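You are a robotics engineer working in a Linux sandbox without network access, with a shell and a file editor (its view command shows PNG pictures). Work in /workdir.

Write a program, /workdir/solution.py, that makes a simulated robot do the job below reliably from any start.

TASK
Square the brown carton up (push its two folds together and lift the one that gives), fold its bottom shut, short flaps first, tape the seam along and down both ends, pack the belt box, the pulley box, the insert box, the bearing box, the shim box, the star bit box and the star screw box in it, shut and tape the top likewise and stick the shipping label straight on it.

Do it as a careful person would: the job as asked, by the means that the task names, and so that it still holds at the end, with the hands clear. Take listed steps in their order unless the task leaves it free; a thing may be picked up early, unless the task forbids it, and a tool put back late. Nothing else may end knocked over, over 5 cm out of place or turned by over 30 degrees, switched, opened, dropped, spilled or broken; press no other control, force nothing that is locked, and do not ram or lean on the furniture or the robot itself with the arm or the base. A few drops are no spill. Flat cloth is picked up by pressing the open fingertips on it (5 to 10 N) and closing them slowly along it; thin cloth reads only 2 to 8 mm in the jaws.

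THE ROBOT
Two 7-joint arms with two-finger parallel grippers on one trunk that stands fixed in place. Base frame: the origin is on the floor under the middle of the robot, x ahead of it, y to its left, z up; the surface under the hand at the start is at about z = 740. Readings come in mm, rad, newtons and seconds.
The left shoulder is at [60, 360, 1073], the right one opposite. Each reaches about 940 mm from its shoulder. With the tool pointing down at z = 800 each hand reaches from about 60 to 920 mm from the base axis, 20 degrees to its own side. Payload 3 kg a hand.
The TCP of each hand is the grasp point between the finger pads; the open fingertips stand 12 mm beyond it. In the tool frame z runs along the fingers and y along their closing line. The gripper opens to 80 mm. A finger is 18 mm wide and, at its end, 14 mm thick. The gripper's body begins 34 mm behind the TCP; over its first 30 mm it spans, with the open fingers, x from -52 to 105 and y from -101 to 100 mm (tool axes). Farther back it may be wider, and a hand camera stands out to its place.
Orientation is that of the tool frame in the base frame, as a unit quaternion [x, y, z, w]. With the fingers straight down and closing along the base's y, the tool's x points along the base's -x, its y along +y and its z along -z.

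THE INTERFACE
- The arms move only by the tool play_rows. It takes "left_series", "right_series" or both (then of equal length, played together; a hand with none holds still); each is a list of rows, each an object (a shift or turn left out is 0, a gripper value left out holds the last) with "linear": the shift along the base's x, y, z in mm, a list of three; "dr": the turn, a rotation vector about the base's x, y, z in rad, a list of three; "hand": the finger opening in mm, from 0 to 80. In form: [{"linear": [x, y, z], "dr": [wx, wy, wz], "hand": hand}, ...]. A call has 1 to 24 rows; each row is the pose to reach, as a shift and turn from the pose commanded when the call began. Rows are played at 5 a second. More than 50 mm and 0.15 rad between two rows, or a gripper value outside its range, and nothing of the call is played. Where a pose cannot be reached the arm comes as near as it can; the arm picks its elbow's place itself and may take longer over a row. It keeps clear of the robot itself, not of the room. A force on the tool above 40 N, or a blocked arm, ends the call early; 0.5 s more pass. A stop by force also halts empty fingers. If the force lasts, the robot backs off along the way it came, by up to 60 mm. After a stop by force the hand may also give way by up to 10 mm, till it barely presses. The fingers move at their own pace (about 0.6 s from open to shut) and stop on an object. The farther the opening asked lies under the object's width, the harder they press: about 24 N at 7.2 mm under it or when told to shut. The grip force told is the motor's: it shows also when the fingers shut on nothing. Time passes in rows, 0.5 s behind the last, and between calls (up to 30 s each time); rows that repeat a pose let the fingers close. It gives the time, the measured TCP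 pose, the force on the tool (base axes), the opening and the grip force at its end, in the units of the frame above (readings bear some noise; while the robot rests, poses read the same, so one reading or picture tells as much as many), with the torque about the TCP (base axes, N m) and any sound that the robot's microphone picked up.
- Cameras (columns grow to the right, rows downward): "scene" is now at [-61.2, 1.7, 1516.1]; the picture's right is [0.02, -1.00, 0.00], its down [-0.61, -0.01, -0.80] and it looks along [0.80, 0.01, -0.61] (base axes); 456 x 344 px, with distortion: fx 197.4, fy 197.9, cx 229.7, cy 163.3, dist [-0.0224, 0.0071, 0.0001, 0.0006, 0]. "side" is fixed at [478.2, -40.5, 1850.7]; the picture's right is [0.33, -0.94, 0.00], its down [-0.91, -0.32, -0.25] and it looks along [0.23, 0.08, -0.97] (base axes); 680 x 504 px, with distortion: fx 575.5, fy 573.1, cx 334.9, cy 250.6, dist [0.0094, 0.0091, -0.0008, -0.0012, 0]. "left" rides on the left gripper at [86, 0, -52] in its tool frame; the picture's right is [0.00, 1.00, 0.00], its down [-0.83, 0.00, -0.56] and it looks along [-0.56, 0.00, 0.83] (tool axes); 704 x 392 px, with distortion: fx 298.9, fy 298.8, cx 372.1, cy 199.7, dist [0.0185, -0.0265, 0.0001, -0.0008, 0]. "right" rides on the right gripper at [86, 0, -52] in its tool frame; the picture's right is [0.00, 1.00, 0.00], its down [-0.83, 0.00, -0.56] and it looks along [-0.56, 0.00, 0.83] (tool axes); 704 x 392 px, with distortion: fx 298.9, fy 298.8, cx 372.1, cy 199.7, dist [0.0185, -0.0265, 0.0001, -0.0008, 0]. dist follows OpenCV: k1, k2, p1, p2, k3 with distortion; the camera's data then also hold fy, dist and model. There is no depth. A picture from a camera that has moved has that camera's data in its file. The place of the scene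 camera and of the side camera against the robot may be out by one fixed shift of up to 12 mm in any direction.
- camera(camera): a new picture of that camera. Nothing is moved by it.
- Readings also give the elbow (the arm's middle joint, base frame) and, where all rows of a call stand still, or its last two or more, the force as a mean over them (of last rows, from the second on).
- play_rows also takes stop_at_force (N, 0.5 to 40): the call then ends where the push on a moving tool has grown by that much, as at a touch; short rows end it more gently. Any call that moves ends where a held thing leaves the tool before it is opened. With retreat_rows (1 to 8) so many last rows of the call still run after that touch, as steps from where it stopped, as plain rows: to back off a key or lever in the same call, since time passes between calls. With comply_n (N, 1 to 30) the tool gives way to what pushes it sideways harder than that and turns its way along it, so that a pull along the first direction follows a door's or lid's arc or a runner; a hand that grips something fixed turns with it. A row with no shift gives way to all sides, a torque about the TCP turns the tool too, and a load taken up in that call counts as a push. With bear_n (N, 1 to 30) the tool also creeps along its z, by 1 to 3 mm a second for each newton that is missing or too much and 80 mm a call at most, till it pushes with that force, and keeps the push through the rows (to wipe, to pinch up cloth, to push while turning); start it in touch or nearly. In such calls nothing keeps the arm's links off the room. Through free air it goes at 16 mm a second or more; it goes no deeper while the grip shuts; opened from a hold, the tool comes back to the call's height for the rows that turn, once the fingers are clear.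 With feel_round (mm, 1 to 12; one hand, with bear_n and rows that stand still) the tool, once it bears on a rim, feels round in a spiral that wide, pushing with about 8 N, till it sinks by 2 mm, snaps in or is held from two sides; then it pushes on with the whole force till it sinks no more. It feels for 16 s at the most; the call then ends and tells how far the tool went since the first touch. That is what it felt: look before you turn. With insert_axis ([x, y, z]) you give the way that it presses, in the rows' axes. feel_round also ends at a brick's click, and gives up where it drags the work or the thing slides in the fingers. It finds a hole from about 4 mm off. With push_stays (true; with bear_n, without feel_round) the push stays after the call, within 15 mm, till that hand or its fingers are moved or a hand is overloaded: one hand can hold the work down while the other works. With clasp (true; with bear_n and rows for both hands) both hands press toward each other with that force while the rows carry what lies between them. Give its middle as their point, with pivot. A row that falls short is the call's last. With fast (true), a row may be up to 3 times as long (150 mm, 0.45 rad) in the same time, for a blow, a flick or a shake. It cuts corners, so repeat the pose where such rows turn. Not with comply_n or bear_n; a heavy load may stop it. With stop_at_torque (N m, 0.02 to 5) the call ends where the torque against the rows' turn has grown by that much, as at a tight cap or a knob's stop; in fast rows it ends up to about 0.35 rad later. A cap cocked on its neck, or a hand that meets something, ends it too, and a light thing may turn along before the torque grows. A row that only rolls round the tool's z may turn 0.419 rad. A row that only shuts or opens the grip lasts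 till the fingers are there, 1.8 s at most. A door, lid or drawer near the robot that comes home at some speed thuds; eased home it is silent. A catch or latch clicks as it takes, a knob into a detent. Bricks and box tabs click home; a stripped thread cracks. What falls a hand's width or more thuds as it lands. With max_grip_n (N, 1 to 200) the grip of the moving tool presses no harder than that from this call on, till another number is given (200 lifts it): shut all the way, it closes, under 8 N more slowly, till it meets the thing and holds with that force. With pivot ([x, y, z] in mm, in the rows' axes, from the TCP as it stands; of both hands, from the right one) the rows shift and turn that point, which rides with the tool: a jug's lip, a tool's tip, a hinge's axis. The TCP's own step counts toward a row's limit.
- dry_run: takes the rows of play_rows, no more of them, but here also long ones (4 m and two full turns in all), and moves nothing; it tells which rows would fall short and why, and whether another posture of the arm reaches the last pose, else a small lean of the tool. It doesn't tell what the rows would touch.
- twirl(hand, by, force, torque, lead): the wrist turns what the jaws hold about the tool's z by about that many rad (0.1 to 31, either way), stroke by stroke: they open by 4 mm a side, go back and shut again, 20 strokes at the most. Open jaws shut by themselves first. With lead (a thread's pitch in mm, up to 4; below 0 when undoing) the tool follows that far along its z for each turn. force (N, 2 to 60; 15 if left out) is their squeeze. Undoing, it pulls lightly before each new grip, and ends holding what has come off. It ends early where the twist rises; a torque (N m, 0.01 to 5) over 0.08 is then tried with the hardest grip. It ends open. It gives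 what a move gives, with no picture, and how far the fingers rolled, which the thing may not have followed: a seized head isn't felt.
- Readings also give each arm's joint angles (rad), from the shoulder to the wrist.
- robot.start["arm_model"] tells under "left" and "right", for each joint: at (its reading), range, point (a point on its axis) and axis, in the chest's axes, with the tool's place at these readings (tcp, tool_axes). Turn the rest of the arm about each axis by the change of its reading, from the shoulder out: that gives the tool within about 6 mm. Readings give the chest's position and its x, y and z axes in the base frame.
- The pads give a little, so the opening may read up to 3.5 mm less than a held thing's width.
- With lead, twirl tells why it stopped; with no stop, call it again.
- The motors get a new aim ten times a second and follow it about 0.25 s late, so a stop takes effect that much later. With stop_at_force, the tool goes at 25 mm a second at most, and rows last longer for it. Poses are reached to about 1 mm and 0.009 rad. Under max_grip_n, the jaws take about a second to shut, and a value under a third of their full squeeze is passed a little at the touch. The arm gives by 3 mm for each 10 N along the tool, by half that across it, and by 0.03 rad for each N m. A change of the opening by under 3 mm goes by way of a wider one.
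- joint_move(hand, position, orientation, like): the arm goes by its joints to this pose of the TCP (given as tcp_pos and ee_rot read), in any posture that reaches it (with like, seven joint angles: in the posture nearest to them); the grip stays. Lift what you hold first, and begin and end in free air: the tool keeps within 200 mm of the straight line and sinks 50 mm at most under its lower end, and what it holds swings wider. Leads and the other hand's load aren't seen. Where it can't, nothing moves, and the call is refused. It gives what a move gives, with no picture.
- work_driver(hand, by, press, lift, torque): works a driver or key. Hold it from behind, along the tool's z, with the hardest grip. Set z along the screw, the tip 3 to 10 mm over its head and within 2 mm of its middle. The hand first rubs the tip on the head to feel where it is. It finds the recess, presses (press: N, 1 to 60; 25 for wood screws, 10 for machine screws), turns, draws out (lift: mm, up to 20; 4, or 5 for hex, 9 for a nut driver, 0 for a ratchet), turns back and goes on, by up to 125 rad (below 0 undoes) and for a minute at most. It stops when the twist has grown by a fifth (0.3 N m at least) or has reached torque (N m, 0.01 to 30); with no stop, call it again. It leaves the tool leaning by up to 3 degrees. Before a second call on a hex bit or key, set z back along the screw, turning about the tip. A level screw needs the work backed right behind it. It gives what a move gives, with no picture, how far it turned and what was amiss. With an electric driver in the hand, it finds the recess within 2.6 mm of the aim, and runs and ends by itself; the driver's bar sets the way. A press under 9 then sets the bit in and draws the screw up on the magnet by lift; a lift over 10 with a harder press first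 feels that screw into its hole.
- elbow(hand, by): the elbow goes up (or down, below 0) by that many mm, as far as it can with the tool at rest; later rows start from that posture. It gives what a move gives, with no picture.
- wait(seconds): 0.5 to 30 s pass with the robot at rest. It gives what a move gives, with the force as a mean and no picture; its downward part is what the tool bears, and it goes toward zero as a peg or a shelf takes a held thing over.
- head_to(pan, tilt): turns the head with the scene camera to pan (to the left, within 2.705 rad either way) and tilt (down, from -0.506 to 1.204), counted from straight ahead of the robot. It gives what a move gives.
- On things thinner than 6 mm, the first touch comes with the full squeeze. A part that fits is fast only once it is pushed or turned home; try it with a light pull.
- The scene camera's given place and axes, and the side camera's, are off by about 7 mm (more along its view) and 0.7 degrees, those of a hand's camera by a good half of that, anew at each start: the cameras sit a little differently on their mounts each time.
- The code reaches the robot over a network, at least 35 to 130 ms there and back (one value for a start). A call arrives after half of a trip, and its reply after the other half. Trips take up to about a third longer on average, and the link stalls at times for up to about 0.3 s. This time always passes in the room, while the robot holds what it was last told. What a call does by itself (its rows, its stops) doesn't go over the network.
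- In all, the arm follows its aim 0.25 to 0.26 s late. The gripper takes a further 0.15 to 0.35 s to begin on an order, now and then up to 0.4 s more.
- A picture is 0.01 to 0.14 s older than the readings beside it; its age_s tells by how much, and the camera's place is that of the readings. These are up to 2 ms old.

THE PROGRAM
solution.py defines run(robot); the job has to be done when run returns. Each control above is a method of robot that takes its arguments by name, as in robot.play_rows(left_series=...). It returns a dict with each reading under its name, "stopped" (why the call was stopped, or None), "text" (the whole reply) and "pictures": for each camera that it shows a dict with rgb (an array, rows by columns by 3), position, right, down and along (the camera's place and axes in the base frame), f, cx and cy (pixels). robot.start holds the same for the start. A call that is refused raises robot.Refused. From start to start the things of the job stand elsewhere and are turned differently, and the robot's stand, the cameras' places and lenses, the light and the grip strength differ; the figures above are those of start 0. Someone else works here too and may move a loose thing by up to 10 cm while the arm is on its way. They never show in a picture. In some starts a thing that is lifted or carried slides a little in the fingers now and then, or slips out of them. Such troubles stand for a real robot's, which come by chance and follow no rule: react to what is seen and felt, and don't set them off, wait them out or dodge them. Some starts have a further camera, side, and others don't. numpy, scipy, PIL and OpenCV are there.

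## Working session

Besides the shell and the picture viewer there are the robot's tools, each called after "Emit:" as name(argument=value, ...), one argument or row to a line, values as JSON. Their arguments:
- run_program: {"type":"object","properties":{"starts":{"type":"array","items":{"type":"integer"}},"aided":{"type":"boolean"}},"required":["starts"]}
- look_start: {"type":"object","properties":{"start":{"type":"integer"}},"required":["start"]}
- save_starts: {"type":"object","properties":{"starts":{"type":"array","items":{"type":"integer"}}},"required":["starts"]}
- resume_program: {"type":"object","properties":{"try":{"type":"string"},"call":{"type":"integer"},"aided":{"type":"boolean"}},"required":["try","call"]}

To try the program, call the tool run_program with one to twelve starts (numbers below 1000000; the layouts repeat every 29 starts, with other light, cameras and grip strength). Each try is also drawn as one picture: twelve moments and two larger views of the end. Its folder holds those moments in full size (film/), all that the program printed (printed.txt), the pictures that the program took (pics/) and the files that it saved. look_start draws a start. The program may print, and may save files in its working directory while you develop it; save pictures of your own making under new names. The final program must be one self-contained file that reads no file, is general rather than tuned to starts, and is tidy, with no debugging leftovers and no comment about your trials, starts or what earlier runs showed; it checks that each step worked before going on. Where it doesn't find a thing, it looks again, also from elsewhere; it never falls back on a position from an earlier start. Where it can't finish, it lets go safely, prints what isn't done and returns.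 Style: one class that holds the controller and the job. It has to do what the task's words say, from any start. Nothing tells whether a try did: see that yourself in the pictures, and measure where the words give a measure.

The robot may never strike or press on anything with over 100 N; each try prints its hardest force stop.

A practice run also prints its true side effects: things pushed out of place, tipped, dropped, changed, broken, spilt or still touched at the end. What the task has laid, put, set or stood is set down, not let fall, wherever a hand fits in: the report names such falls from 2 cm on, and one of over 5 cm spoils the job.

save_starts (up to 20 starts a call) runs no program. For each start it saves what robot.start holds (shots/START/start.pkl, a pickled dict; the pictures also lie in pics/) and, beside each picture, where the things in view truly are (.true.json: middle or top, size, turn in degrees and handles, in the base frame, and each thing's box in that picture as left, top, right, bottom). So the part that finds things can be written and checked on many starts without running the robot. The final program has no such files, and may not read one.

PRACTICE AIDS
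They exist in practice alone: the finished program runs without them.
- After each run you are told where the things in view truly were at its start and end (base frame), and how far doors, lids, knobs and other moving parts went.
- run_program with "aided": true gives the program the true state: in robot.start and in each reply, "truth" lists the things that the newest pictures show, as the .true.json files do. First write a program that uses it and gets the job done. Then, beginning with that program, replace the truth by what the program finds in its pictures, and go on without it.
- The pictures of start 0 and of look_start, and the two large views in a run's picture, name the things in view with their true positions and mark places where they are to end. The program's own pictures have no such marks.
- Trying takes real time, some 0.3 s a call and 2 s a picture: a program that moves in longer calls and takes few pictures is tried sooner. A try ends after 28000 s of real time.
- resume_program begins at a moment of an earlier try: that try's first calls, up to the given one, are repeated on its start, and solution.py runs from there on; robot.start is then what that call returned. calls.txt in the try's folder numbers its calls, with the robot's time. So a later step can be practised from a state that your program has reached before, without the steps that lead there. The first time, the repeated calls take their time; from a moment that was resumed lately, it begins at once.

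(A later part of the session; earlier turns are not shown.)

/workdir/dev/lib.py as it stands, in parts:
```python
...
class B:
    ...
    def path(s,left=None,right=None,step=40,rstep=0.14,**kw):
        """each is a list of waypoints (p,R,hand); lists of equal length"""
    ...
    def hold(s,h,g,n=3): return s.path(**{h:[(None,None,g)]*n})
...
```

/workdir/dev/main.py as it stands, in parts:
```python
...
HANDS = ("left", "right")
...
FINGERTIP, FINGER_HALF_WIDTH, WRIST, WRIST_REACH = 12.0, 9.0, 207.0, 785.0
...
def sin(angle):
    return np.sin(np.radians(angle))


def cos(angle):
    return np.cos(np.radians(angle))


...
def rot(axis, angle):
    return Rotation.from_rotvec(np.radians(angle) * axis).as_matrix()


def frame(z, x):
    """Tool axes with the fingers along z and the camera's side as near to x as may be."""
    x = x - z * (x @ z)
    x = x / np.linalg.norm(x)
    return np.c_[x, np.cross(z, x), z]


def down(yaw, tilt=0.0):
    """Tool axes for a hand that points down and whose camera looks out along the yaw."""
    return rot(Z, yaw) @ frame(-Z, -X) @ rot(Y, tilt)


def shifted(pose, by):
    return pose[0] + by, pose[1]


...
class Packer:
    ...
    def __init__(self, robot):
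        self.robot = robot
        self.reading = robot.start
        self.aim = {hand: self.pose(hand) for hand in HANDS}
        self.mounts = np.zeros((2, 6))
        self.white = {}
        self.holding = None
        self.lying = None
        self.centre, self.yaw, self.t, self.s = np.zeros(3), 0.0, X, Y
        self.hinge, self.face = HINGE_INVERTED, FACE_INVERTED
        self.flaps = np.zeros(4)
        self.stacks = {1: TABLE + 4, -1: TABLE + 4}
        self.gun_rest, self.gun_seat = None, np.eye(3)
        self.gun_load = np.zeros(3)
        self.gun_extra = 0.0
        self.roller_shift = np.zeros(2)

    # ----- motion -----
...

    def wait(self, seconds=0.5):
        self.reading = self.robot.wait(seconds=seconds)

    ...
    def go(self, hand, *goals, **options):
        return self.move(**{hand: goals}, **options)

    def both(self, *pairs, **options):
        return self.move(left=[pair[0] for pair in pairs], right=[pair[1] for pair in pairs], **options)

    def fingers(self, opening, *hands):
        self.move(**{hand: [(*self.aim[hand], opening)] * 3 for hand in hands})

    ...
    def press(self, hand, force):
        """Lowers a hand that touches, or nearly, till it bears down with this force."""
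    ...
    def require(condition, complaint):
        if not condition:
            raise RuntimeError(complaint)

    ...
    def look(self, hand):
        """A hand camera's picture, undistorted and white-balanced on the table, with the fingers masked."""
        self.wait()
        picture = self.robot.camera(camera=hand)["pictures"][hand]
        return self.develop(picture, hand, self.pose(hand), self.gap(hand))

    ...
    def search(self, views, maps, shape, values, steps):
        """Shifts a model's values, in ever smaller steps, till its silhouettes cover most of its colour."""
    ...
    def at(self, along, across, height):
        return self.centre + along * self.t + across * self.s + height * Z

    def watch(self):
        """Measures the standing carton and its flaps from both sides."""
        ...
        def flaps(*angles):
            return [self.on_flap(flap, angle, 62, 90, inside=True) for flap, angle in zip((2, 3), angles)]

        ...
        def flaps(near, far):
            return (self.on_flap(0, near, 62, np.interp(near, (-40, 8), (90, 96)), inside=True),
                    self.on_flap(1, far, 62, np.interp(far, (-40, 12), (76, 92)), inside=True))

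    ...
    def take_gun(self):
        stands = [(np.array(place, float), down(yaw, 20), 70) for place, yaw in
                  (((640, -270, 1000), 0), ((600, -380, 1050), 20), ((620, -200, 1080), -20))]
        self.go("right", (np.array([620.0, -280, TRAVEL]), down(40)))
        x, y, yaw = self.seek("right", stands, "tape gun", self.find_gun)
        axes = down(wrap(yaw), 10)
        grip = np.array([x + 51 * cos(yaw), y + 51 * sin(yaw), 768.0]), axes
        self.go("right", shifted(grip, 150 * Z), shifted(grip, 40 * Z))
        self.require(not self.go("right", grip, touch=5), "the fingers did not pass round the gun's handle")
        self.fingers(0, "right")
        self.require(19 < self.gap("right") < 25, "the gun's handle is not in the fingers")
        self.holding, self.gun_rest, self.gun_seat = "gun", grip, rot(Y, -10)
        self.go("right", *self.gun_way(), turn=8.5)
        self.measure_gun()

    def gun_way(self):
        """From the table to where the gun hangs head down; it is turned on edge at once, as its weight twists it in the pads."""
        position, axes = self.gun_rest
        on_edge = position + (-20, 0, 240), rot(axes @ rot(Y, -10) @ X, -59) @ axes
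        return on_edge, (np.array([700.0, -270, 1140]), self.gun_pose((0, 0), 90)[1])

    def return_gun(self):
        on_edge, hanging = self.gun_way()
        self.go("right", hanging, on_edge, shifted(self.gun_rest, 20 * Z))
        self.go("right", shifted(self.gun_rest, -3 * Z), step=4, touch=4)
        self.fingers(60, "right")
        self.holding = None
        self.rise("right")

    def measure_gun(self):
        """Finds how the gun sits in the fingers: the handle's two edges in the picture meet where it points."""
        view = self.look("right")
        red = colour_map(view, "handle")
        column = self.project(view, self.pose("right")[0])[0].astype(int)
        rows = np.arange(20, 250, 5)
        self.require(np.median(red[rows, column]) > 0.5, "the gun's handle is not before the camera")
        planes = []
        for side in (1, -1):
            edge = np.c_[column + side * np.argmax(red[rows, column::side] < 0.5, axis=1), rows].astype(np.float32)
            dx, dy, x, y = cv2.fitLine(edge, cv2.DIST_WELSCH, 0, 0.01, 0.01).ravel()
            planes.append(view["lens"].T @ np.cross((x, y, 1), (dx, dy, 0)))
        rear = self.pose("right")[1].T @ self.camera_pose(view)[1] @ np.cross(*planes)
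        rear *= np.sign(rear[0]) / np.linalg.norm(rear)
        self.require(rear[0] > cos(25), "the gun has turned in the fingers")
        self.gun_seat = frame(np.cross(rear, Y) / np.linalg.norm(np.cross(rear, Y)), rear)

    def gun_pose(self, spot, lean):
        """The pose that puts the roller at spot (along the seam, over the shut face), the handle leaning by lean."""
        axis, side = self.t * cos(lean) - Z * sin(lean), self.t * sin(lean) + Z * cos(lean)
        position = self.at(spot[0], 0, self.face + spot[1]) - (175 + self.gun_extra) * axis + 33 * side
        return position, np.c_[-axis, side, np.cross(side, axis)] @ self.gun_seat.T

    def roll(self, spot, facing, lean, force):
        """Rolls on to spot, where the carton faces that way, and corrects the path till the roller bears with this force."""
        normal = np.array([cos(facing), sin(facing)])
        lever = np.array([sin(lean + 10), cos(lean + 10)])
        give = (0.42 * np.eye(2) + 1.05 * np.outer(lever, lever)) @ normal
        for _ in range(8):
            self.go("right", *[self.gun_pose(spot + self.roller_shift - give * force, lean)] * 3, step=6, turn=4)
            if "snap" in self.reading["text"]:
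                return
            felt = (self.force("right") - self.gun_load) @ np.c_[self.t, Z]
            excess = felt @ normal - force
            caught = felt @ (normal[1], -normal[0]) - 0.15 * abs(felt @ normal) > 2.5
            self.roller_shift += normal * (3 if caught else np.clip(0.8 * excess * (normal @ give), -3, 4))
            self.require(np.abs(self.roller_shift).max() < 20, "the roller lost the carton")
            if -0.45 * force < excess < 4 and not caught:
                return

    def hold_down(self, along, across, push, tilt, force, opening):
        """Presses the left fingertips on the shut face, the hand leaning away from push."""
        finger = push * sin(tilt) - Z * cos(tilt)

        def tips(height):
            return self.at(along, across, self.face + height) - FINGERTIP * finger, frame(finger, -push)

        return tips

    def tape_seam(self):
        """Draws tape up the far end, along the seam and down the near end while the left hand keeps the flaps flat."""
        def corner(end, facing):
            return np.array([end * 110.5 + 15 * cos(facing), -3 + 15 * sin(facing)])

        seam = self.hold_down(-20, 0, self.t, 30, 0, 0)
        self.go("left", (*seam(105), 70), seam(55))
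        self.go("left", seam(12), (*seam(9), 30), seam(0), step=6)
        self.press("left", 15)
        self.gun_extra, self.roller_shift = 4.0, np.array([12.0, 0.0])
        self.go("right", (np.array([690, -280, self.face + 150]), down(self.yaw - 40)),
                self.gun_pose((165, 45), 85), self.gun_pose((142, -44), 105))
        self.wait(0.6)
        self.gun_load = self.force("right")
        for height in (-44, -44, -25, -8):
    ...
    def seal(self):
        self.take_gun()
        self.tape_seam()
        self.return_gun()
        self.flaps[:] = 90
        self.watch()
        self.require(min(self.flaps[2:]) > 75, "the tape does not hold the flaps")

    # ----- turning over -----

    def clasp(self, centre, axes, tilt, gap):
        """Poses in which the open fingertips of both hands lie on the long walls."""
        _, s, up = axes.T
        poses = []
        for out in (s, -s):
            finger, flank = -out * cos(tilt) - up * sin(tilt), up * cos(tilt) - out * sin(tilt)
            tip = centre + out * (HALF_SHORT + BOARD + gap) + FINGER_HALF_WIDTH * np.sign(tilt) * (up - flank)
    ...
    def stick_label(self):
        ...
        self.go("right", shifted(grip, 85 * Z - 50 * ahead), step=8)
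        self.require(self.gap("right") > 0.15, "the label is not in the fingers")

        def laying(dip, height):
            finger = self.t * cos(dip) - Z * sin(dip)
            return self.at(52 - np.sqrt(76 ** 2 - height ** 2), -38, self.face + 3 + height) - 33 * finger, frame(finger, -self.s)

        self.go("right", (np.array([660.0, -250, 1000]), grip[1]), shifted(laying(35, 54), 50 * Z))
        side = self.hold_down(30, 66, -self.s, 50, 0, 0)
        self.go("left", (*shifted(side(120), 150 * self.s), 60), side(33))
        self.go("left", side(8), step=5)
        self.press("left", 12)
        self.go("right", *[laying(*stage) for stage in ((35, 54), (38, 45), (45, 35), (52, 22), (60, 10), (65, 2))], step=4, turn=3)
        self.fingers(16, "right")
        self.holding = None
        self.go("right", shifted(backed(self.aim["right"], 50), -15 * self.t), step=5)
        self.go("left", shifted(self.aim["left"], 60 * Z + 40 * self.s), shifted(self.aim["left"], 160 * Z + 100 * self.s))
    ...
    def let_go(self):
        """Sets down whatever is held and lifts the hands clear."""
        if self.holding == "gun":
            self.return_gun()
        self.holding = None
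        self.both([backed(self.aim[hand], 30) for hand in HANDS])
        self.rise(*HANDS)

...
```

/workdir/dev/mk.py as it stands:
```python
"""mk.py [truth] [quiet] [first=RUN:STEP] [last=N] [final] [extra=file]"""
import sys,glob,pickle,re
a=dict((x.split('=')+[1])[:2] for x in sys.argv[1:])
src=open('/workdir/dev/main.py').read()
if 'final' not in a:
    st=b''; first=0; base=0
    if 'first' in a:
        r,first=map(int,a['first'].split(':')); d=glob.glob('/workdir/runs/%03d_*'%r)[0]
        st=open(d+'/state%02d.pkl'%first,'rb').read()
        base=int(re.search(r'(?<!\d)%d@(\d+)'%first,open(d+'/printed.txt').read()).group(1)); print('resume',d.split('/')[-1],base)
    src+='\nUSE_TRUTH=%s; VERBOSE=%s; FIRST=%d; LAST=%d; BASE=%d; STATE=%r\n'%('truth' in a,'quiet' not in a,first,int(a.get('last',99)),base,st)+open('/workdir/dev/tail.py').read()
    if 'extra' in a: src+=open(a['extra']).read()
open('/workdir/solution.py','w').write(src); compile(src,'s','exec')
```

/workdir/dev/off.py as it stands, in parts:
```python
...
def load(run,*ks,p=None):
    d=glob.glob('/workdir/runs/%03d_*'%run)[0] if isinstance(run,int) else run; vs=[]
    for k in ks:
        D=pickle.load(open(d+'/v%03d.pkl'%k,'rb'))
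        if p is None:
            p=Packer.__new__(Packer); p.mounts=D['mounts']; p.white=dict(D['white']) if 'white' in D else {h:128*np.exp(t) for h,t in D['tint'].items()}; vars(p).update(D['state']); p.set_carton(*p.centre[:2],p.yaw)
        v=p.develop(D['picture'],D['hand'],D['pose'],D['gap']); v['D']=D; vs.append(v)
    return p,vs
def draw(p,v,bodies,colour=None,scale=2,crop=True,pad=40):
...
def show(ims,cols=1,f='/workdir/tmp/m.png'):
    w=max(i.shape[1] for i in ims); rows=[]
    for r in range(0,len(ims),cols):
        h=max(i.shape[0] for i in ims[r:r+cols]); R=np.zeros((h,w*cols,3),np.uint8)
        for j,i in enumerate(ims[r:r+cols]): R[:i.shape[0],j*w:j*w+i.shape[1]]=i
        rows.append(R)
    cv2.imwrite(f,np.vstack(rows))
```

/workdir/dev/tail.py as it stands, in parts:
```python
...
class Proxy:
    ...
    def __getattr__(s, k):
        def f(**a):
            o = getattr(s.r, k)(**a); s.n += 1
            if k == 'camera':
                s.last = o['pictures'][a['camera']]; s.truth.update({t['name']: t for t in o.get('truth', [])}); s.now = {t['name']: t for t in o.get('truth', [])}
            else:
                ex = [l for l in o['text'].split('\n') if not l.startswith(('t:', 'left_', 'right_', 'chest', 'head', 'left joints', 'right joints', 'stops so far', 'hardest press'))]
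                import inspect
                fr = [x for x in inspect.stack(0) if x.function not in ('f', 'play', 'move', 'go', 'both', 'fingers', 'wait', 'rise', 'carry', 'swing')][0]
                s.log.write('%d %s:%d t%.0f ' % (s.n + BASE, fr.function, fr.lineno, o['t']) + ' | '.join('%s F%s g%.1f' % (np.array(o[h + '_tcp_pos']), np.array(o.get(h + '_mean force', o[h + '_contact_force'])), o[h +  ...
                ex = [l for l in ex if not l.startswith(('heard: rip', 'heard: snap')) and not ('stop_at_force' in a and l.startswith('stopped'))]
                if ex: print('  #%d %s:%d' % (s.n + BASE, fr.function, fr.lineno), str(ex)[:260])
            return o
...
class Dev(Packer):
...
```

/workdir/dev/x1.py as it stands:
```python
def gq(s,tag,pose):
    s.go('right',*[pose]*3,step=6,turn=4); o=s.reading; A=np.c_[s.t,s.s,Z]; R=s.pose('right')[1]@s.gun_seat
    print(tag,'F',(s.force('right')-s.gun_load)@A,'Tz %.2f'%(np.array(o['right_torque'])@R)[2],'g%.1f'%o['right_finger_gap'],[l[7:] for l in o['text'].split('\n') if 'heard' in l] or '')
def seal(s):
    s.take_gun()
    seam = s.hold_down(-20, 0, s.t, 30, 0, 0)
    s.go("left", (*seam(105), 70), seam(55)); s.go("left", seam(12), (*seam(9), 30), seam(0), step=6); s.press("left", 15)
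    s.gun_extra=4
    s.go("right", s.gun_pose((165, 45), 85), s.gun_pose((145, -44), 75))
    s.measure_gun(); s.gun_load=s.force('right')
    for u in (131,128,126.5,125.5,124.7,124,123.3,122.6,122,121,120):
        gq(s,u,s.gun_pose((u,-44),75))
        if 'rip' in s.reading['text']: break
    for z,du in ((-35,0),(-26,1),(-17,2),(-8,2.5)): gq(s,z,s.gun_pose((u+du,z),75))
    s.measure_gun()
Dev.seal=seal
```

```bash
cd /workdir; python3 - <<'E'
s=open('dev/main.py').read()
old=s[s.index("    def gun_way(self):"):s.index("    def measure_gun(self):")]
new='''    def gun_way(self):
        """From the table to where the gun hangs head down. Its weight would twist it in the pads while it lies flat,
        so its head stays on the table till it is tipped up and on edge."""
        position, axes = self.gun_rest
        rear, left, _ = (axes @ rot(Y, -10)).T
        tipped = [(position + rise, rot(left, pitch) @ rot(rear, -roll) @ axes)
                  for rise, pitch, roll in (((-15, 0, 122), 28, 40), ((-25, 0, 260), 40, 62))]
        return tipped + [(np.array([700.0, -270, 1140]), self.gun_pose((0, 0), 90)[1])]

    def return_gun(self):
        way = self.gun_way()
        self.go("right", way[2], way[1], shifted(way[0], 15 * Z), shifted(self.gun_rest, 15 * Z))
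        self.go("right", shifted(self.gun_rest, -3 * Z), step=4, touch=4)
        self.fingers(60, "right")
        self.holding = None
        self.rise("right")

'''
s=s.replace(old,new).replace("*self.gun_way(), turn=8.5)","*self.gun_way(), step=25)")
open('dev/main.py','w').write(s)
x=open('dev/x1.py').read()
x=x.replace("'rip' in","'heard: rip' in")
open('dev/x1.py','w').write(x)
E
python3 - <<'E'
import sys; sys.path.insert(0,'/workdir/dev')
from main import *
np.set_printoptions(precision=2,suppress=True)
axes=down(0,10); rear,left,_=(axes@rot(Y,-10)).T; print(rear,left)
R=rot(left,28)@rot(rear,-40)@axes; print(R, R@rot(Y,-10))
E
python3 dev/mk.py first=60:4 last=4 extra=dev/x1.py
```

```text
[-1.  0. -0.] [0. 1. 0.]
[[-0.81  0.3  -0.51]
 [-0.11  0.77  0.63]
 [ 0.58  0.57 -0.58]] [[-0.88  0.3  -0.36]
 [-0.    0.77  0.64]
 [ 0.47  0.57 -0.68]]
resume 060_start7 126
```

Emit:
resume_program(
  try="060_start7",
  call=126,
)

```text
start 7: the program ran to its end; ended at 311 s after 37 calls; force stops 0; side effects: pk carton back bottom is still touched; pk carton front bottom is still touched; pk gun is still touched; picture: runs/065_start7/film.png
truly, at the start (base frame, mm): brown carton middle [725.0, 130.0, 742.0], turned -90.0 degrees; belt box middle [710.0, 320.0, 754.0], turned -92.0 degrees; brown carton inside top [680.0, 130.0, 823.0], turned -90.0 degrees; pulley box middle [800.0, 310.0, 755.0], turned -86.0 degrees; insert box middle [625.0, 315.0, 751.0], turned -87.0 degrees; bearing box middle [640.0, 415.0, 754.0], turned -95.0 degrees; shim box middle [885.0, 340.0, 750.0], turned -88.0 degrees; star bit box middle [805.0, 415.0, 750.0], turned -94.0 degrees; star screw box middle [725.0, 420.0, 751.0], turned -84.0 degrees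; shipping label middle [845.0, -380.0, 815.0], turned -90.0 degrees; brown carton back bottom flap middle [634.0, -30.0, 751.0], turned to 0.0 degrees (shut 90.0, open 0.0); brown carton back wall middle [725.0, -30.0, 751.0], turned to 178.0 degrees (shut 90.0, open 0.0); red tape gun middle [744.0, -241.0, 769.0], turned 2.0 degrees; brown carton back top flap middle [816.0, -30.0, 751.0], turned to 0.0 degrees (shut 90.0, open 0.0); brown carton front bottom flap middle [634.0, 130.0, 742.0], turned to 0.0 degrees (shut 90.0, open 0.0); brown carton left bottom flap middle [638.0, 160.0, 748.0], turned to 0.0 degrees (shut 90.0, open 0.0)
truly, at the end (base frame, mm): brown carton middle [613.0, -85.0, 871.0], turned -24.0 degrees; belt box middle [710.0, 320.0, 754.0], turned -92.0 degrees; brown carton inside top [646.0, -10.0, 916.0], turned -24.0 degrees; pulley box middle [800.0, 310.0, 755.0], turned -86.0 degrees; insert box middle [625.0, 315.0, 751.0], turned -87.0 degrees; bearing box middle [640.0, 415.0, 754.0], turned -95.0 degrees; shim box middle [885.0, 340.0, 750.0], turned -88.0 degrees; star bit box middle [805.0, 415.0, 750.0], turned -94.0 degrees; star screw box middle [725.0, 420.0, 751.0], turned -84.0 degrees; shipping label middle [845.0, -380.0, 815.0], turned -90.0 degrees; brown carton left bottom flap middle [583.0, 16.0, 918.0], turned to 90.0 degrees (shut 90.0, open 0.0); brown carton front bottom flap middle [630.0, -48.0, 922.0], turned to 90.3 degrees (shut 90.0, open 0.0); brown carton back bottom flap middle [668.0, 25.0, 922.0], turned to 90.3 degrees (shut 90.0, open 0.0); red tape gun middle [771.0, -65.0, 1066.0], turned -26.0 degrees; brown carton right bottom flap middle [715.0, -38.0, 918.0], turned to 90.0 degrees (shut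 90.0, open 0.0); brown carton left wall middle [547.0, 34.0, 871.0], turned to 87.6 degrees (shut 90.0, open 0.0)
truly, parts that move: brown carton back bottom flap turns from 90 (shut) to 0 (open) degrees: 0 at the start, 0 to 90.3 on the way, 90.3 at the end; brown carton back wall turns from 90 (shut) to 0 (open) degrees: 178 at the start, 92.3 to 178 on the way, 92.3 at the end; brown carton back top flap turns from 90 (shut) to 0 (open) degrees: 0 at the start, 0 to 0 on the way, 0 at the end; brown carton front bottom flap turns from 90 (shut) to 0 (open) degrees: 0 at the start, 0 to 90.3 on the way, 90.3 at the end; brown carton left bottom flap turns from 90 (shut) to 0 (open) degrees: 0 at the start, 0 to 90 on the way, 90 at the end; brown carton right bottom flap turns from 90 (shut) to 0 (open) degrees: 88.8 at the start, 88.8 to 90 on the way, 90 at the end; brown carton right wall turns from 90 (shut) to 0 (open) degrees: 87.7 at the start, 87.7 to 87.7 on the way, 87.7 at the end; brown carton front top flap turns from 90 (shut) to 0 (open) degrees: -0.2 at the start, -0.2 to -0.2 on the way, -0.2 at the end
4@126
  red tape gun v23 [ 655.7 -260.8    1.9] 
  seat droop -1.5 twist 0.1 
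  seat droop 0.5 twist 0.0 
131 F [ 0.4 -0.3  0.5] Tz 0.17 g21.8 
128 F [ 0.4 -0.3  0.3] Tz 0.10 g21.8 
126.5 F [ 1.9 -0.2  1.1] Tz -0.18 g21.8 
125.5 F [ 3.6 -0.3  0.3] Tz -0.30 g21.8 
124.7 F [ 3.7 -0.9  1.6] Tz -0.39 g21.8 
124 F [ 4.7 -0.5  0.3] Tz -0.54 g21.8 
123.3 F [ 4.6 -0.  -0.5] Tz -0.47 g21.8 
122.6 F [ 4.7 -0.1 -0.2] Tz -0.48 g21.8 
122 F [ 5.  -0.3  0.4] Tz -0.55 g22.0 
121 F [ 4.7 -0.7  0.7] Tz -0.59 g22.1 
120 F [ 4.9 -0.5  2.5] Tz -0.58 g22.4 
-35 F [ 3.9 -0.5  0.4] Tz -0.54 g22.5 ['rip']
-26 F [ 2.5 -0.5  0.2] Tz -0.26 g22.5 
-17 F [2.  0.1 0.6] Tz -0.16 g22.4 
-8 F [ 1.8 -0.3  0.5] Tz -0.17 g22.4 
  seat droop 0.6 twist -1.5 
The carton is packed, taped and labelled.
5@163
```

```bash
cd /workdir; ls runs/065_start7/film; grep -n heard runs/065_start7/log.txt | cut -c1-220; python3 - <<'E'
import cv2,glob
f=sorted(glob.glob('/workdir/runs/065_start7/film/*'))
print([cv2.imread(x).shape for x in f])
print(cv2.imread('/workdir/runs/065_start7/film.png').shape)
E
```

```text
00_256s.png
01_256s.png
02_273s.png
03_273s.png
04_273s.png
05_288s.png
06_288s.png
07_303s.png
08_303s.png
09_303s.png
10_311s.png
11_311s.png
33:158 gq:1103 t305 [623.5   0.7 938.4] F[-1.9  0.9 15.7] g29.9 | [ 744.7  -51.4 1070.1] F[ 3.4 -1.9 -4. ] g22.5 ['heard: rip']
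[(400, 640, 3), (400, 640, 3), (400, 640, 3), (400, 640, 3), (400, 640, 3), (400, 640, 3), (400, 640, 3), (400, 640, 3), (400, 640, 3), (400, 640, 3), (400, 640, 3), (400, 640, 3)]
(1000, 1280, 3)
```

View /workdir/runs/065_start7/film.png

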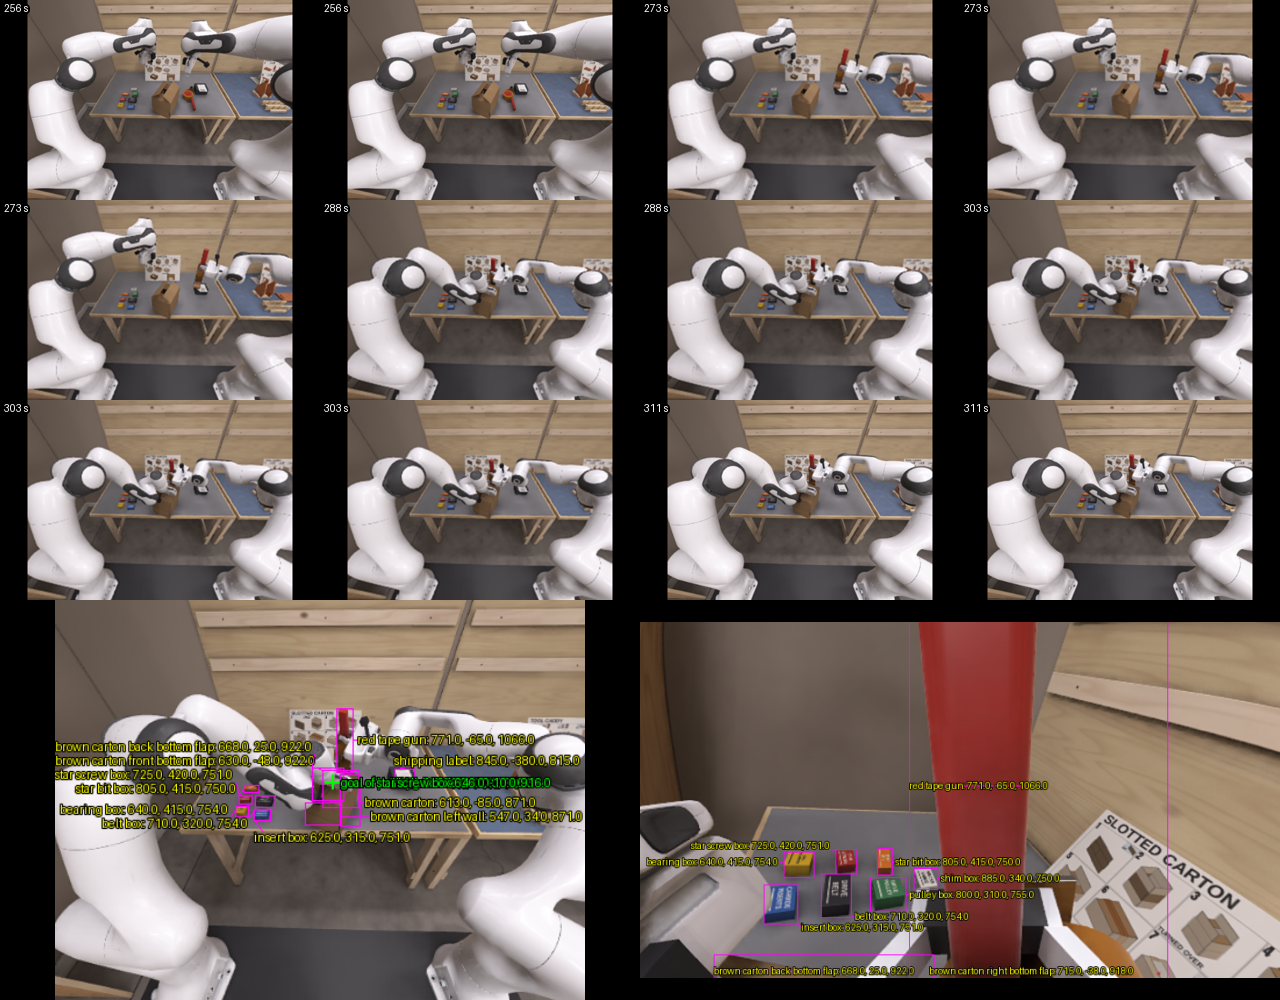

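```bash
cd /workdir; grep -l "rip'" runs/*/log.txt runs/*/printed.txt | head -30; grep -n "roll\|tape_seam" runs/058_start0/log.txt | cut -c1-200 | awk -F'|' '{split($1,a," "); print a[1],a[2],a[3],$2}' | head -80
```

```text
runs/058_start0/log.txt
runs/065_start7/log.txt
runs/030_start5/printed.txt
runs/031_start5/printed.txt
runs/032_start5/printed.txt
runs/034_start5/printed.txt
runs/046_start5/printed.txt
runs/049_start5/printed.txt
runs/050_start5/printed.txt
runs/052_start5/printed.txt
runs/053_start5/printed.txt
runs/054_start5/printed.txt
runs/055_start5/printed.txt
runs/065_start7/printed.txt
73:135 tape_seam:777 t263  [ 696.5 -257.9 1019.1] F[-0.5  0.2 -4.5] g22.2 
74:136 tape_seam:778 t266  [ 696.9 -258.  1018.7] F[-0.1  0.7 -2.9] g22.2 
80:142 tape_seam:781 t277  [ 831.5  -91.5 1129.1] F[ 0.   0.8 -3.7] g22.1 
81:143 tape_seam:781 t278  [ 860.  -103.6 1056. ] F[-0.1  0.2 -4.7] g22.1 
82:144 tape_seam:783 t279  [ 859.8 -103.9 1056.3] F[ 0.3  0.1 -3.9] g22.1 
83:145 roll:751 t280  [ 847.6  -98.7 1060.6] F[-0.3  0.2 -3.9] g22.1 
84:146 roll:751 t282  [ 844.3  -97.2 1060.5] F[-0.1 -0.1 -3.9] g22.1 
85:147 roll:751 t283  [ 841.6  -96.3 1060.3] F[ 2.  -0.7 -4.1] g21.8 
86:148 roll:751 t284  [ 839.3  -95.3 1060.3] F[ 3.6 -1.6 -4.4] g22.3 ['heard: rip']
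87:149 roll:751 t285  [ 836.6  -94.3 1060.1] F[ 3.5 -1.6 -4.2] g22.0 
88:150 roll:751 t287  [ 834.1  -93.7 1059.9] F[ 3.9 -1.7 -3.6] g22.8 
89:151 roll:751 t288  [ 831.3  -92.3 1080. ] F[ 4.  -1.8 -3.6] g22.9 ['heard: rip']
90:152 roll:751 t290  [ 829.4  -90.6 1097. ] F[ 3.2 -1.2 -4.3] g23.2 ['heard: rip']
91:153 roll:751 t291  [ 826.7  -89.7 1096.8] F[ 4.2 -1.6 -3.5] g23.1 
92:154 roll:751 t293  [ 822.7  -87.9 1106.7] F[ 3.7 -1.5 -3. ] g23.6 
93:155 roll:751 t294  [ 814.8  -84.  1113.7] F[ 2.7 -1.4 -0.7] g23.6 ['heard: rip']
94:156 roll:751 t296  [ 803.4  -78.1 1118.1] F[ 2.9 -1.2 -1.2] g23.6 
95:157 roll:751 t297  [ 793.   -74.5 1120.7] F[ 3.2 -0.9 -1.6] g23.6 
96:158 roll:751 t299  [ 791.6  -73.9 1123.9] F[ 1.8 -1.  -1.4] g23.6 
97:159 roll:751 t300  [ 791.7  -74.1 1123.8] F[ 2.7 -1.   1.8] g23.4 
98:160 roll:751 t302  [ 762.4  -61.3 1125.6] F[-0.  -0.1  0.4] g22.0 ['heard: rip']
99:161 roll:751 t303  [ 762.7  -61.8 1125.5] F[ 0.4 -0.1  3.9] g22.0 
100:162 roll:751 t305  [ 744.9  -54.2 1125.9] F[ 1.2 -0.4  7.8] g22.0 ['heard: rip']
101:163 roll:751 t307  [ 722.6  -44.5 1125.8] F[0.8 0.  8.3] g22.0 ['heard: rip']
102:164 tape_seam:795 t311  [ 722.4  -44.6 1125.7] F[1.  0.2 6.4] g22.0 
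103:165 tape_seam:796 t313  [ 722.3  -44.6 1125.7] F[-0.2  0.1  6.6] g22.0 
109:171 roll:751 t321  [ 667.4  -21.3 1127.8] F[ 0.4 -0.6  6.9] g22.0 ['heard: rip, rip']
110:172 roll:751 t325  [ 601.9    6.7 1128.6] F[ 1.4 -0.5  8.3] g22.0 ['heard: rip, rip']
111:173 roll:751 t328  [ 545.6   29.9 1127.3] F[ 1.1 -0.1  9.4] g22.0 ['heard: rip, rip']
112:174 roll:751 t330  [ 508.    45.9 1121.6] F[-0.1 -0.  -4.2] g22.0 
113:175 roll:751 t331  [ 508.3   45.9 1118.2] F[ 0.   0.2 -4. ] g22.0 
114:176 roll:751 t333  [ 507.1   46.7 1116.1] F[-2.7  1.6 -0.9] g21.9 
115:177 roll:751 t334  [ 507.1   46.7 1112.9] F[-3.1  1.2 -2.1] g22.1 ['heard: rip']
116:178 roll:751 t335  [ 506.6   46.1 1110.2] F[-2.4  0.9 -3.4] g22.1 
117:179 roll:751 t336  [ 506.4   46.5 1108.4] F[-2.8  0.9 -3.8] g22.1 
118:180 roll:751 t338  [ 506.4   45.5 1105.3] F[-2.3  1.2 -4.3] g22.1 
119:181 roll:751 t339  [ 506.4   46.  1101.1] F[-2.4  1.1 -4.6] g22.1 
```

```bash
cd /workdir; python3 - <<'E'
s=open('dev/main.py').read()
old=s[s.index("    def roll(self, spot"):s.index("    # ----- turning over")]
new='''    def roll(self, spot, facing, lean, force):
        """Rolls on to spot, where the carton faces that way, and corrects the path till the roller bears with this force,
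        or with as much of it as the fingers can hold."""
        normal, lever = np.array([cos(facing), sin(facing)]), np.array([sin(lean + 10), cos(lean + 10)])
        arm = 0.182 * lever @ normal
        force = min(force, (0.028 * self.gun_grip + 0.29 * cos(lean - 17) * np.sign(arm)) / max(abs(arm), 0.01))
        give = (0.42 * np.eye(2) + 0.9 * np.outer(lever, lever)) @ normal
        self.roller = spot, facing
        for _ in range(12):
            self.go("right", *[self.gun_pose(spot + self.roller_shift - give * force, lean)] * 4, step=6, turn=4)
            self.taping = (self.taping or self.heard("rip")) and not self.heard("snap")
            felt = (self.force("right") - self.gun_load) @ np.c_[self.t, Z]
            excess = felt @ normal - force
            caught = felt @ (normal[1], -normal[0]) - 0.15 * abs(felt @ normal) > 3
            if self.heard("snap") or -0.15 * force < excess < 0.5 * force and not caught:
                return
            self.roller_shift += normal * (3 if caught else np.clip(0.8 * excess * (normal @ give), -3, 4))
            self.require(np.abs(self.roller_shift).max() < 20, "the roller lost the carton")

    def fingertips(self, along, across, push, tilt):
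        """Poses over a spot of the shut face, by height, in which the hand leans away from push."""
        finger = push * sin(tilt) - Z * cos(tilt)
        return lambda height: (self.at(along, across, self.face + height) - FINGERTIP * finger, frame(finger, -push))

    def tape_seam(self):
        """Draws tape up the far end, along the seam and down the near end while the left hand keeps the flaps flat."""
        def corner(end, facing):
            return np.array([end * 110.5 + 15 * cos(facing), -3 + 15 * sin(facing)])

        seam = self.fingertips(-20, 0, self.t, 30)
        self.go("left", (*seam(105), 70), seam(55))
        self.go("left", seam(12), (*seam(9), 30), seam(0), step=6)
        self.press("left", 15)
        self.gun_extra, self.roller_shift = 4.0, np.array([9.0, 0.0])
        self.go("right", self.gun_pose((165, 45), 86), self.gun_pose((142, -44), 86))
        self.measure_gun()
        self.wait(2)
        self.gun_load = self.force("right")
        for height, lean in ((-44, 86), (-44, 86), (-32, 80), (-20, 74), (-8, 70)):
            self.roll((125.5, height), 0, lean, 6)
        self.require(self.taping, "the tape did not stick to the far end")
        for facing in (20, 45, 70, 90):
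            self.roll(corner(1, facing), facing, 72, 6)
        for along, force in ((100, 9), (80, 12), (55, 12)):
            self.roll((along, 12), 90, 75, force)
        self.measure_gun()
        self.gun_extra += self.roller_shift[1]
        self.roller_shift[:] = 0

        side = self.fingertips(0, 64, -self.s, 35)
        self.go("left", seam(30), shifted(seam(55), 100 * self.s - 40 * self.t), (*shifted(side(50), 56 * self.s), 80), side(20))
        self.go("left", side(-1), step=5)
        self.press("left", 15)
        for along, force in ((10, 12), (-40, 12), (-80, 12), (-100, 10)):
            self.roll((along, 12), 90, 75, force)
        for facing in (90, 112, 135, 158, 180):
            self.roller_shift[1] = max(self.roller_shift[1], -3)
            self.roll(corner(-1, facing), facing, 170 - facing, 8)
        self.roller_shift[1] = 0
        for height in (-14, -29, -44):
            self.roll((-125.5, height), 180, -10, 8)
        self.cut_tape()
        self.require(not self.taping, "the tape did not part")

    def cut_tape(self):
        """Tips the blade into the tape where the roller stands, and takes both hands off the carton."""
        spot, facing = self.roller
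        for tip in (10, 25, 37, 43, 49, 55, 61):
            if self.taping:
                self.roll(spot, facing, 180 - facing + tip, 4)
        away = self.t * cos(facing) + Z * sin(facing)
        self.go("right", shifted(self.aim["right"], 45 * away), step=6)
        self.go("left", shifted(self.aim["left"], (0, 40, 60)), shifted(self.aim["left"], (0, 80, 160)))
        self.go("right", self.gun_pose((spot[0] + 45 * cos(facing), 110), 80))
        self.roller = None

    def seal(self):
        self.take_gun()
        self.tape_seam()
        self.return_gun()
        self.flaps[:] = 90
        self.watch()
        self.require(min(self.flaps[2:]) > 75, "the tape does not hold the flaps")

'''
s=s.replace(old,new)
s=s.replace('''        self.holding, self.gun_rest, self.gun_seat = "gun", grip, rot(Y, -10)
''','''        self.holding, self.gun_rest, self.gun_seat = "gun", grip, rot(Y, -10)
        self.gun_grip = self.reading["right_gripper_force"]
''')
s=s.replace('''        self.gun_load = np.zeros(3)
        self.gun_extra = 0.0
        self.roller_shift = np.zeros(2)
''','''        self.gun_load, self.gun_grip, self.gun_extra = np.zeros(3), 0.0, 0.0
        self.roller, self.roller_shift = None, np.zeros(2)
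        self.taping = False
''')
s=s.replace('''    def wait(self, seconds=0.5):''','''    def heard(self, sound):
        return any(line.startswith("heard") and sound in line for line in self.reading["text"].splitlines())

    def wait(self, seconds=0.5):''')
s=s.replace("self.hold_down(30, 66, -self.s, 50, 0, 0)","self.fingertips(30, 66, -self.s, 50)")
s=s.replace('''        if self.holding == "gun":
            self.return_gun()''','''        if self.roller:
            self.cut_tape()
        if self.holding == "gun":
            self.return_gun()''')
open('dev/main.py','w').write(s)
t=open('dev/tail.py').read()
t=t.replace("for h in HANDS) + ' %s\\n' % (ex or ''))","for h in HANDS) + ' Tz%.2f %s\\n' % ((np.array(o['right_torque']) @ Rotation.from_quat(o['right_ee_rot']).as_matrix())[2], ex or ''))")
open('dev/tail.py','w').write(t)
E
cat > dev/x2.py <<'E'
_seal=Dev.seal
def seal(s):
    _seal(s)
    s.both(((s.at(-215,0,s.face+70),down(s.yaw,-15),80),(s.at(190,-150,s.face+200),down(s.yaw+135),80)))
    s.go('right',(s.at(150,-40,s.face+110),down(s.yaw+165),80))
    s.look('left'); s.look('right')
Dev.seal=seal
E
cat > dev/lg.py <<'E'
import sys,glob,re
d=glob.glob('/workdir/runs/%03d_*'%int(sys.argv[1]))[0]; pat=sys.argv[2]; hand=sys.argv[3] if len(sys.argv)>3 else 'b'
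for l in open(d+'/log.txt'):
    if re.search(pat,l):
        l=re.sub(r'\[ +','[',re.sub(r' +',' ',l.rstrip()))
        if '|' in l:
            a,b=l.split('|',1); i=a.index('[')
            l={'r':a[:i]+b,'l':a+(b[b.index("['"):] if "['" in b else ''),'b':l}[hand]
        print(l[:190])
E
python3 dev/mk.py first=60:4 last=4 extra=dev/x2.py
```

```text
resume 060_start7 126
```

Emit:
resume_program(
  try="060_start7",
  call=126,
)

```text
start 7: the program ran to its end; ended at 431 s after 106 calls; force stops 0; side effects: none; picture: runs/066_start7/film.png
truly, at the start (base frame, mm): brown carton middle [725.0, 130.0, 742.0], turned -90.0 degrees; belt box middle [710.0, 320.0, 754.0], turned -92.0 degrees; brown carton inside top [680.0, 130.0, 823.0], turned -90.0 degrees; pulley box middle [800.0, 310.0, 755.0], turned -86.0 degrees; insert box middle [625.0, 315.0, 751.0], turned -87.0 degrees; bearing box middle [640.0, 415.0, 754.0], turned -95.0 degrees; shim box middle [885.0, 340.0, 750.0], turned -88.0 degrees; star bit box middle [805.0, 415.0, 750.0], turned -94.0 degrees; star screw box middle [725.0, 420.0, 751.0], turned -84.0 degrees; shipping label middle [845.0, -380.0, 815.0], turned -90.0 degrees; brown carton back bottom flap middle [634.0, -30.0, 751.0], turned to 0.0 degrees (shut 90.0, open 0.0); brown carton back wall middle [725.0, -30.0, 751.0], turned to 178.0 degrees (shut 90.0, open 0.0); red tape gun middle [744.0, -241.0, 769.0], turned 2.0 degrees; brown carton back top flap middle [816.0, -30.0, 751.0], turned to 0.0 degrees (shut 90.0, open 0.0); brown carton front bottom flap middle [634.0, 130.0, 742.0], turned to 0.0 degrees (shut 90.0, open 0.0); brown carton left bottom flap middle [638.0, 160.0,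 748.0], turned to 0.0 degrees (shut 90.0, open 0.0)
truly, at the end (base frame, mm): brown carton middle [612.0, -81.0, 871.0], turned -24.0 degrees; belt box middle [710.0, 320.0, 754.0], turned -92.0 degrees; brown carton inside top [645.0, -6.0, 916.0], turned -24.0 degrees; pulley box middle [800.0, 310.0, 755.0], turned -86.0 degrees; insert box middle [625.0, 315.0, 751.0], turned -87.0 degrees; bearing box middle [640.0, 415.0, 754.0], turned -95.0 degrees; shim box middle [885.0, 340.0, 750.0], turned -88.0 degrees; star bit box middle [805.0, 415.0, 750.0], turned -94.0 degrees; star screw box middle [725.0, 420.0, 751.0], turned -84.0 degrees; shipping label middle [845.0, -380.0, 815.0], turned -90.0 degrees; brown carton left bottom flap middle [582.0, 20.0, 918.0], turned to 90.0 degrees (shut 90.0, open 0.0); brown carton back bottom flap middle [668.0, 29.0, 922.0], turned to 90.3 degrees (shut 90.0, open 0.0); brown carton front bottom flap middle [629.0, -44.0, 922.0], turned to 90.3 degrees (shut 90.0, open 0.0); brown carton right bottom flap middle [714.0, -35.0, 918.0], turned to 90.0 degrees (shut 90.0, open 0.0); brown carton back wall middle [684.0, 66.0, 871.0], turned to 92.3 degrees (shut 90.0, open 0.0); brown carton left wall middle [546.0, 38.0, 871.0], turned to 87.7 degrees (shut 90.0, open 0.0)
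truly, parts that move: brown carton back bottom flap turns from 90 (shut) to 0 (open) degrees: 0 at the start, 0 to 90.3 on the way, 90.3 at the end; brown carton back wall turns from 90 (shut) to 0 (open) degrees: 178 at the start, 92.3 to 178 on the way, 92.3 at the end; brown carton back top flap turns from 90 (shut) to 0 (open) degrees: 0 at the start, 0 to 0 on the way, 0 at the end; brown carton front bottom flap turns from 90 (shut) to 0 (open) degrees: 0 at the start, 0 to 90.3 on the way, 90.3 at the end; brown carton left bottom flap turns from 90 (shut) to 0 (open) degrees: 0 at the start, 0 to 90 on the way, 90 at the end; brown carton right bottom flap turns from 90 (shut) to 0 (open) degrees: 88.8 at the start, 88.8 to 90 on the way, 90 at the end; brown carton right wall turns from 90 (shut) to 0 (open) degrees: 87.7 at the start, 87.7 to 87.7 on the way, 87.7 at the end; brown carton front top flap turns from 90 (shut) to 0 (open) degrees: -0.2 at the start, -0.2 to 1 on the way, 1 at the end
4@126
  red tape gun v23 [ 655.7 -260.8    1.9] 
  seat droop -1.8 twist 0.2 
  seat droop -0.8 twist 0.0 
FAIL the bottom's tape RuntimeError("the gun's handle is not before the camera") [('seal', 1117), ('seal', 855), ('tape_seam', 822), ('measure_gun', 1097), ('measure_gun', 760), ('require', 279)] #205
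Stopped because the gun's handle is not before the camera. Not done: the bottom's tape.
5@232
```

```bash
cd /workdir; python3 dev/lg.py 66 'roll|cut' r | cut -c1-120; python3 - <<'E'
import sys; sys.path.insert(0,'dev')
from off import *
p,vs=load(66,26)
show([draw(p,vs[0],None,'handle',1)])
print(vs[0]['hsv'][20:260:40,372],vs[0]['D']['white'],p.white)
E
```

```text
148 roll:786 t294  [785. -68.3 1060. ] F[0.1 -0.1 -4.2] g22.0 Tz0.07
149 roll:786 t296  [783. -68.1 1060.1] F[1.4 -0.8 -4.3] g22.0 Tz-0.20
150 roll:786 t297  [781.2 -66.8 1059.4] F[3. -1.4 -4.6] g22.0 Tz-0.43
151 roll:786 t299  [781.1 -66.8 1059.4] F[2.9 -1.5 -4. ] g22.0 Tz-0.44
152 roll:786 t301  [765. -58.4 1072.4] F[2.3 -1.1 -4.2] g22.0 Tz-0.34
153 roll:786 t302  [763.2 -58.4 1072.9] F[3.5 -1.4 -4.5] g22.0 Tz-0.52
154 roll:786 t304  [743.9 -50.6 1084. ] F[3.6 -1.9 -4.5] g22.2 Tz-0.52 ['heard: rip']
155 roll:786 t306  [732.8 -46.2 1094.6] F[3.1 -1.5 -4. ] g22.2 Tz-0.48
156 roll:786 t308  [732.2 -45.6 1094.1] F[3.3 -2.2 -3.9] g22.2 Tz-0.52
157 roll:786 t309  [737.4 -46.1 1105. ] F[1.8 -0.9 -1.8] g22.2 Tz-0.21
158 roll:786 t311  [736.6 -45.9 1104.1] F[2.4 -1. -1.6] g22.2 Tz-0.43 ['heard: rip']
159 roll:786 t312  [735.8 -46.7 1104.1] F[3.3 -1.3 -1.8] g22.2 Tz-0.48
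160 roll:786 t313  [732.9 -46.2 1108.6] F[2.7 -1.1 -2.2] g22.2 Tz-0.44
161 roll:786 t315  [732.4 -45.5 1107.6] F[3.1 -1.6 -1.9] g22.2 Tz-0.58
162 roll:786 t316  [732.3 -45.5 1107.5] F[3.5 -1.4 -2. ] g22.2 Tz-0.56
163 roll:786 t318  [732. -45.4 1107.2] F[3.6 -1.4 -1.8] g22.2 Tz-0.57
164 roll:786 t319  [728.1 -43.5 1110.7] F[3.4 -1.4 -1.4] g22.7 Tz-0.56
165 roll:786 t321  [727.6 -43.1 1110.3] F[3.4 -1.9 0.1] g22.9 Tz-0.63
166 roll:786 t322  [726.1 -43. 1110.7] F[3.1 -1.8 -1. ] g23.0 Tz-0.59
167 roll:786 t323  [725.6 -43.4 1110.6] F[3.5 -1.4 -0.3] g23.0 Tz-0.59
168 roll:786 t325  [724.4 -42.1 1113.5] F[1.8 -0.5 -0.9] g23.0 Tz-0.24
169 roll:786 t326  [725.8 -42.5 1112.4] F[2.1 -1. -0. ] g23.0 Tz-0.36
170 roll:786 t328  [725.9 -41.7 1111.8] F[2.5 -1.5 0.6] g23.0 Tz-0.44
171 roll:786 t329  [725.1 -42.2 1111.6] F[3.1 -1.2 0.7] g23.0 Tz-0.49
172 roll:786 t331  [725.1 -42.3 1111.6] F[3. -1.5 0.6] g23.0 Tz-0.56
173 roll:786 t332  [725.7 -42.9 1110.2] F[3.3 -1.7 0.4] g23.0 Tz-0.65
174 roll:786 t334  [724.9 -42.2 1112.1] F[2. -1. -0.7] g22.9 Tz-0.39
175 roll:786 t335  [725. -41.8 1111.6] F[2.1 -1.5 0.5] g22.9 Tz-0.47
176 roll:786 t336  [725.1 -41.8 1111.6] F[2.4 -1.5 0.8] g22.9 Tz-0.47
177 roll:786 t338  [725.5 -42. 1110.2] F[3.1 -1.8 -0.3] g22.9 Tz-0.58
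178 roll:786 t339  [724.8 -41.8 1109.5] F[3.3 -2.2 -0.6] g24.0 Tz-0.65
179 roll:786 t341  [723.8 -41.6 1111.3] F[2.9 -1.6 -1.1] g24.0 Tz-0.56
180 roll:786 t342  [724. -41.5 1110.6] F[3.1 -2.1 0.4] g24.0 Tz-0.61
181 roll:786 t344  [724.7 -42.5 1108.3] F[3.6 -2. -0.7] g24.0 Tz-0.68
182 roll:786 t345  [724.7 -42.4 1110.2] F[2.9 -1.4 -1.7] g24.0 Tz-0.48
183 roll:786 t346  [725. -42.1 1108.8] F[3.1 -1.7 -1.1] g24.0 Tz-0.56
184 roll:786 t348  [724. -41.8 1111.7] F[2.2 -1.2 -1.1] g24.0 Tz-0.46
185 roll:786 t349  [725.1 -42.4 1109.4] F[2.7 -1.7 -1.4] g24.0 Tz-0.51
186 roll:786 t351  [725.6 -42.4 1107.3] F[3.4 -2.2 -1.4] g24.0 Tz-0.66
187 roll:786 t352  [724.8 -42.4 1109.7] F[2.8 -1.8 -2.1] g24.0 Tz-0.53
188 roll:786 t354  [724.8 -43. 1108.3] F[3.4 -1.8 -2.1] g24.0 Tz-0.55
189 roll:786 t355  [723.7 -42.6 1112. ] F[2. -1.5 -1.6] g24.0 Tz-0.33
190 roll:786 t357  [705. -34.3 1110.3] F[2.7 -2.4 4.1] g25.6 Tz-0.85
191 roll:786 t358  [705. -34.3 1110.3] F[2.9 -2.3 4.1] g25.6 Tz-0.83
192 roll:786 t360  [705.9 -34.2 1108.3] F[2.8 -2.3 4.1] g26.0 Tz-0.86
193 roll:786 t361  [706.7 -34.6 1104.1] F[4.6 -3. 0.4] g26.0 Tz-0.88
194 roll:786 t363  [706.3 -34.1 1107.5] F[3.2 -2. -0.8] g26.1 Tz-0.63
195 roll:786 t364  [706. -33.6 1110.2] F[1.7 -1.2 -0.6] g26.1 Tz-0.28
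196 roll:786 t366  [706.4 -34.4 1107.5] F[3.2 -1.8 0.3] g26.0 Tz-0.65
197 roll:786 t367  [706.8 -35.1 1104.8] F[3.8 -2.9 0.2] g26.0 Tz-0.83
198 roll:786 t368  [705.7 -34.4 1106.7] F[3.8 -2.5 -0.2] g26.1 Tz-0.74
199 roll:786 t370  [704.9 -33.8 1108.9] F[2.2 -2. -0.3] g26.1 Tz-0.56
200 roll:786 t371  [705.6 -33.6 1108.2] F[2.1 -2.1 1.4] g26.1 Tz-0.60
201 roll:786 t373  [706.4 -33.9 1106.5] F[3.3 -2.5 0.5] g26.1 Tz-0.75
202 roll:786 t375  [681.6 -23.1 1110.3] F[0.6 -0.5 4.4] g26.6 Tz-0.42
203 roll:786 t376  [681.8 -22.2 1110.1] F[0.1 -0.5 6.5] g26.6 Tz-0.47
206 roll:786 t382  [754.3 -55.7 1098.9] F[0. 0.2 -2.8] g23.5 Tz0.14 ['heard: rip']
207 roll:786 t383  [755.4 -55.7 1098.4] F[-0.1 -0.5 0.5] g23.5 Tz0.29 ['heard: rip']
208 roll:786 t386  [794.9 -72.7 1076.3] F[-0.1 0.2 -1.9] g23.1 Tz0.19
209 roll:786 t388  [794.8 -72. 1075. ] F[0.5 -0.4 0.6] g22.7 Tz0.44
210 roll:786 t390  [820.4 -83.4 1048.1] F[0.2 -0.4 -0.8] g23.0 Tz0.39
211 roll:786 t392  [820.8 -83.3 1047.5] F[0.3 -0.2 0.5] g23.0 Tz0.53
212 roll:786 t394  [831.6 -87.9 1032.5] F[-0.3 -0.3 -0.6] g23.0 Tz0.35
213 roll:786 t396  [843.4 -94.6 1019.8] F[6.1 -2. 8.8] g23.1 Tz0.58
214 roll:786 t397  [842.5 -93.9 1021. ] F[3.9 -1.7 3.9] g23.1 Tz0.21
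215 roll:786 t399  [840.9 -92.4 1023.2] F[1.6 -0.9 0.3] g22.8 Tz0.10
216 roll:786 t401  [850.8 -98.3 1009.7] F[7.4 -3.6 8.9] g23.1 Tz0.53
217 roll:786 t402  [850.3 -97.8 1010.8] F[5.5 -2.2 4.6] g23.1 Tz0.29
218 roll:786 t404  [850. -96.4 1011.5] F[3.2 -1.9 1.9] g23.0 Tz0.17
219 roll:786 t405  [849.1 -96.8 1013. ] F[2. -0.8 0.3] g22.5 Tz0.11
220 roll:786 t407  [856.6 -101.1 999.6] F[8. -2.9 6.5] g22.4 Tz0.44
221 roll:786 t408  [856.4 -99.9 1000.7] F[3.9 -2. 2. ] g22.4 Tz0.21
222 roll:786 t410  [855.6 -99.3 1002.3] F[2.1 -1. 0.3] g22.3 Tz0.09
223 cut_tape:848 t412  [855.5 -98.4 1044.6] F[0.2 0.4 -4.6] g22.0 Tz-0.16
224 cut_tape:849 t414  [855.7 -98.2 1044.9] F[-0.9 -0.3 -4.8] g22.0 Tz-0.15
225 cut_tape:850 t416  [701.4 -30.6 1215.5] F[-0.8 -0.5 -3.9] g22.0 Tz0.11 ['heard: snap']
[[32.6  0.2  1. ]
 [35.8  0.2  1. ]
 [33.9  0.2  1. ]
 [31.8  0.2  1. ]
 [12.3  0.5  1.5]
 [ 5.2  0.7  1.3]] {'right': array([119.5, 114.4, 117. ], dtype=float32)} {'right': array([119.5, 114.4, 116.9], dtype=float32)}
```

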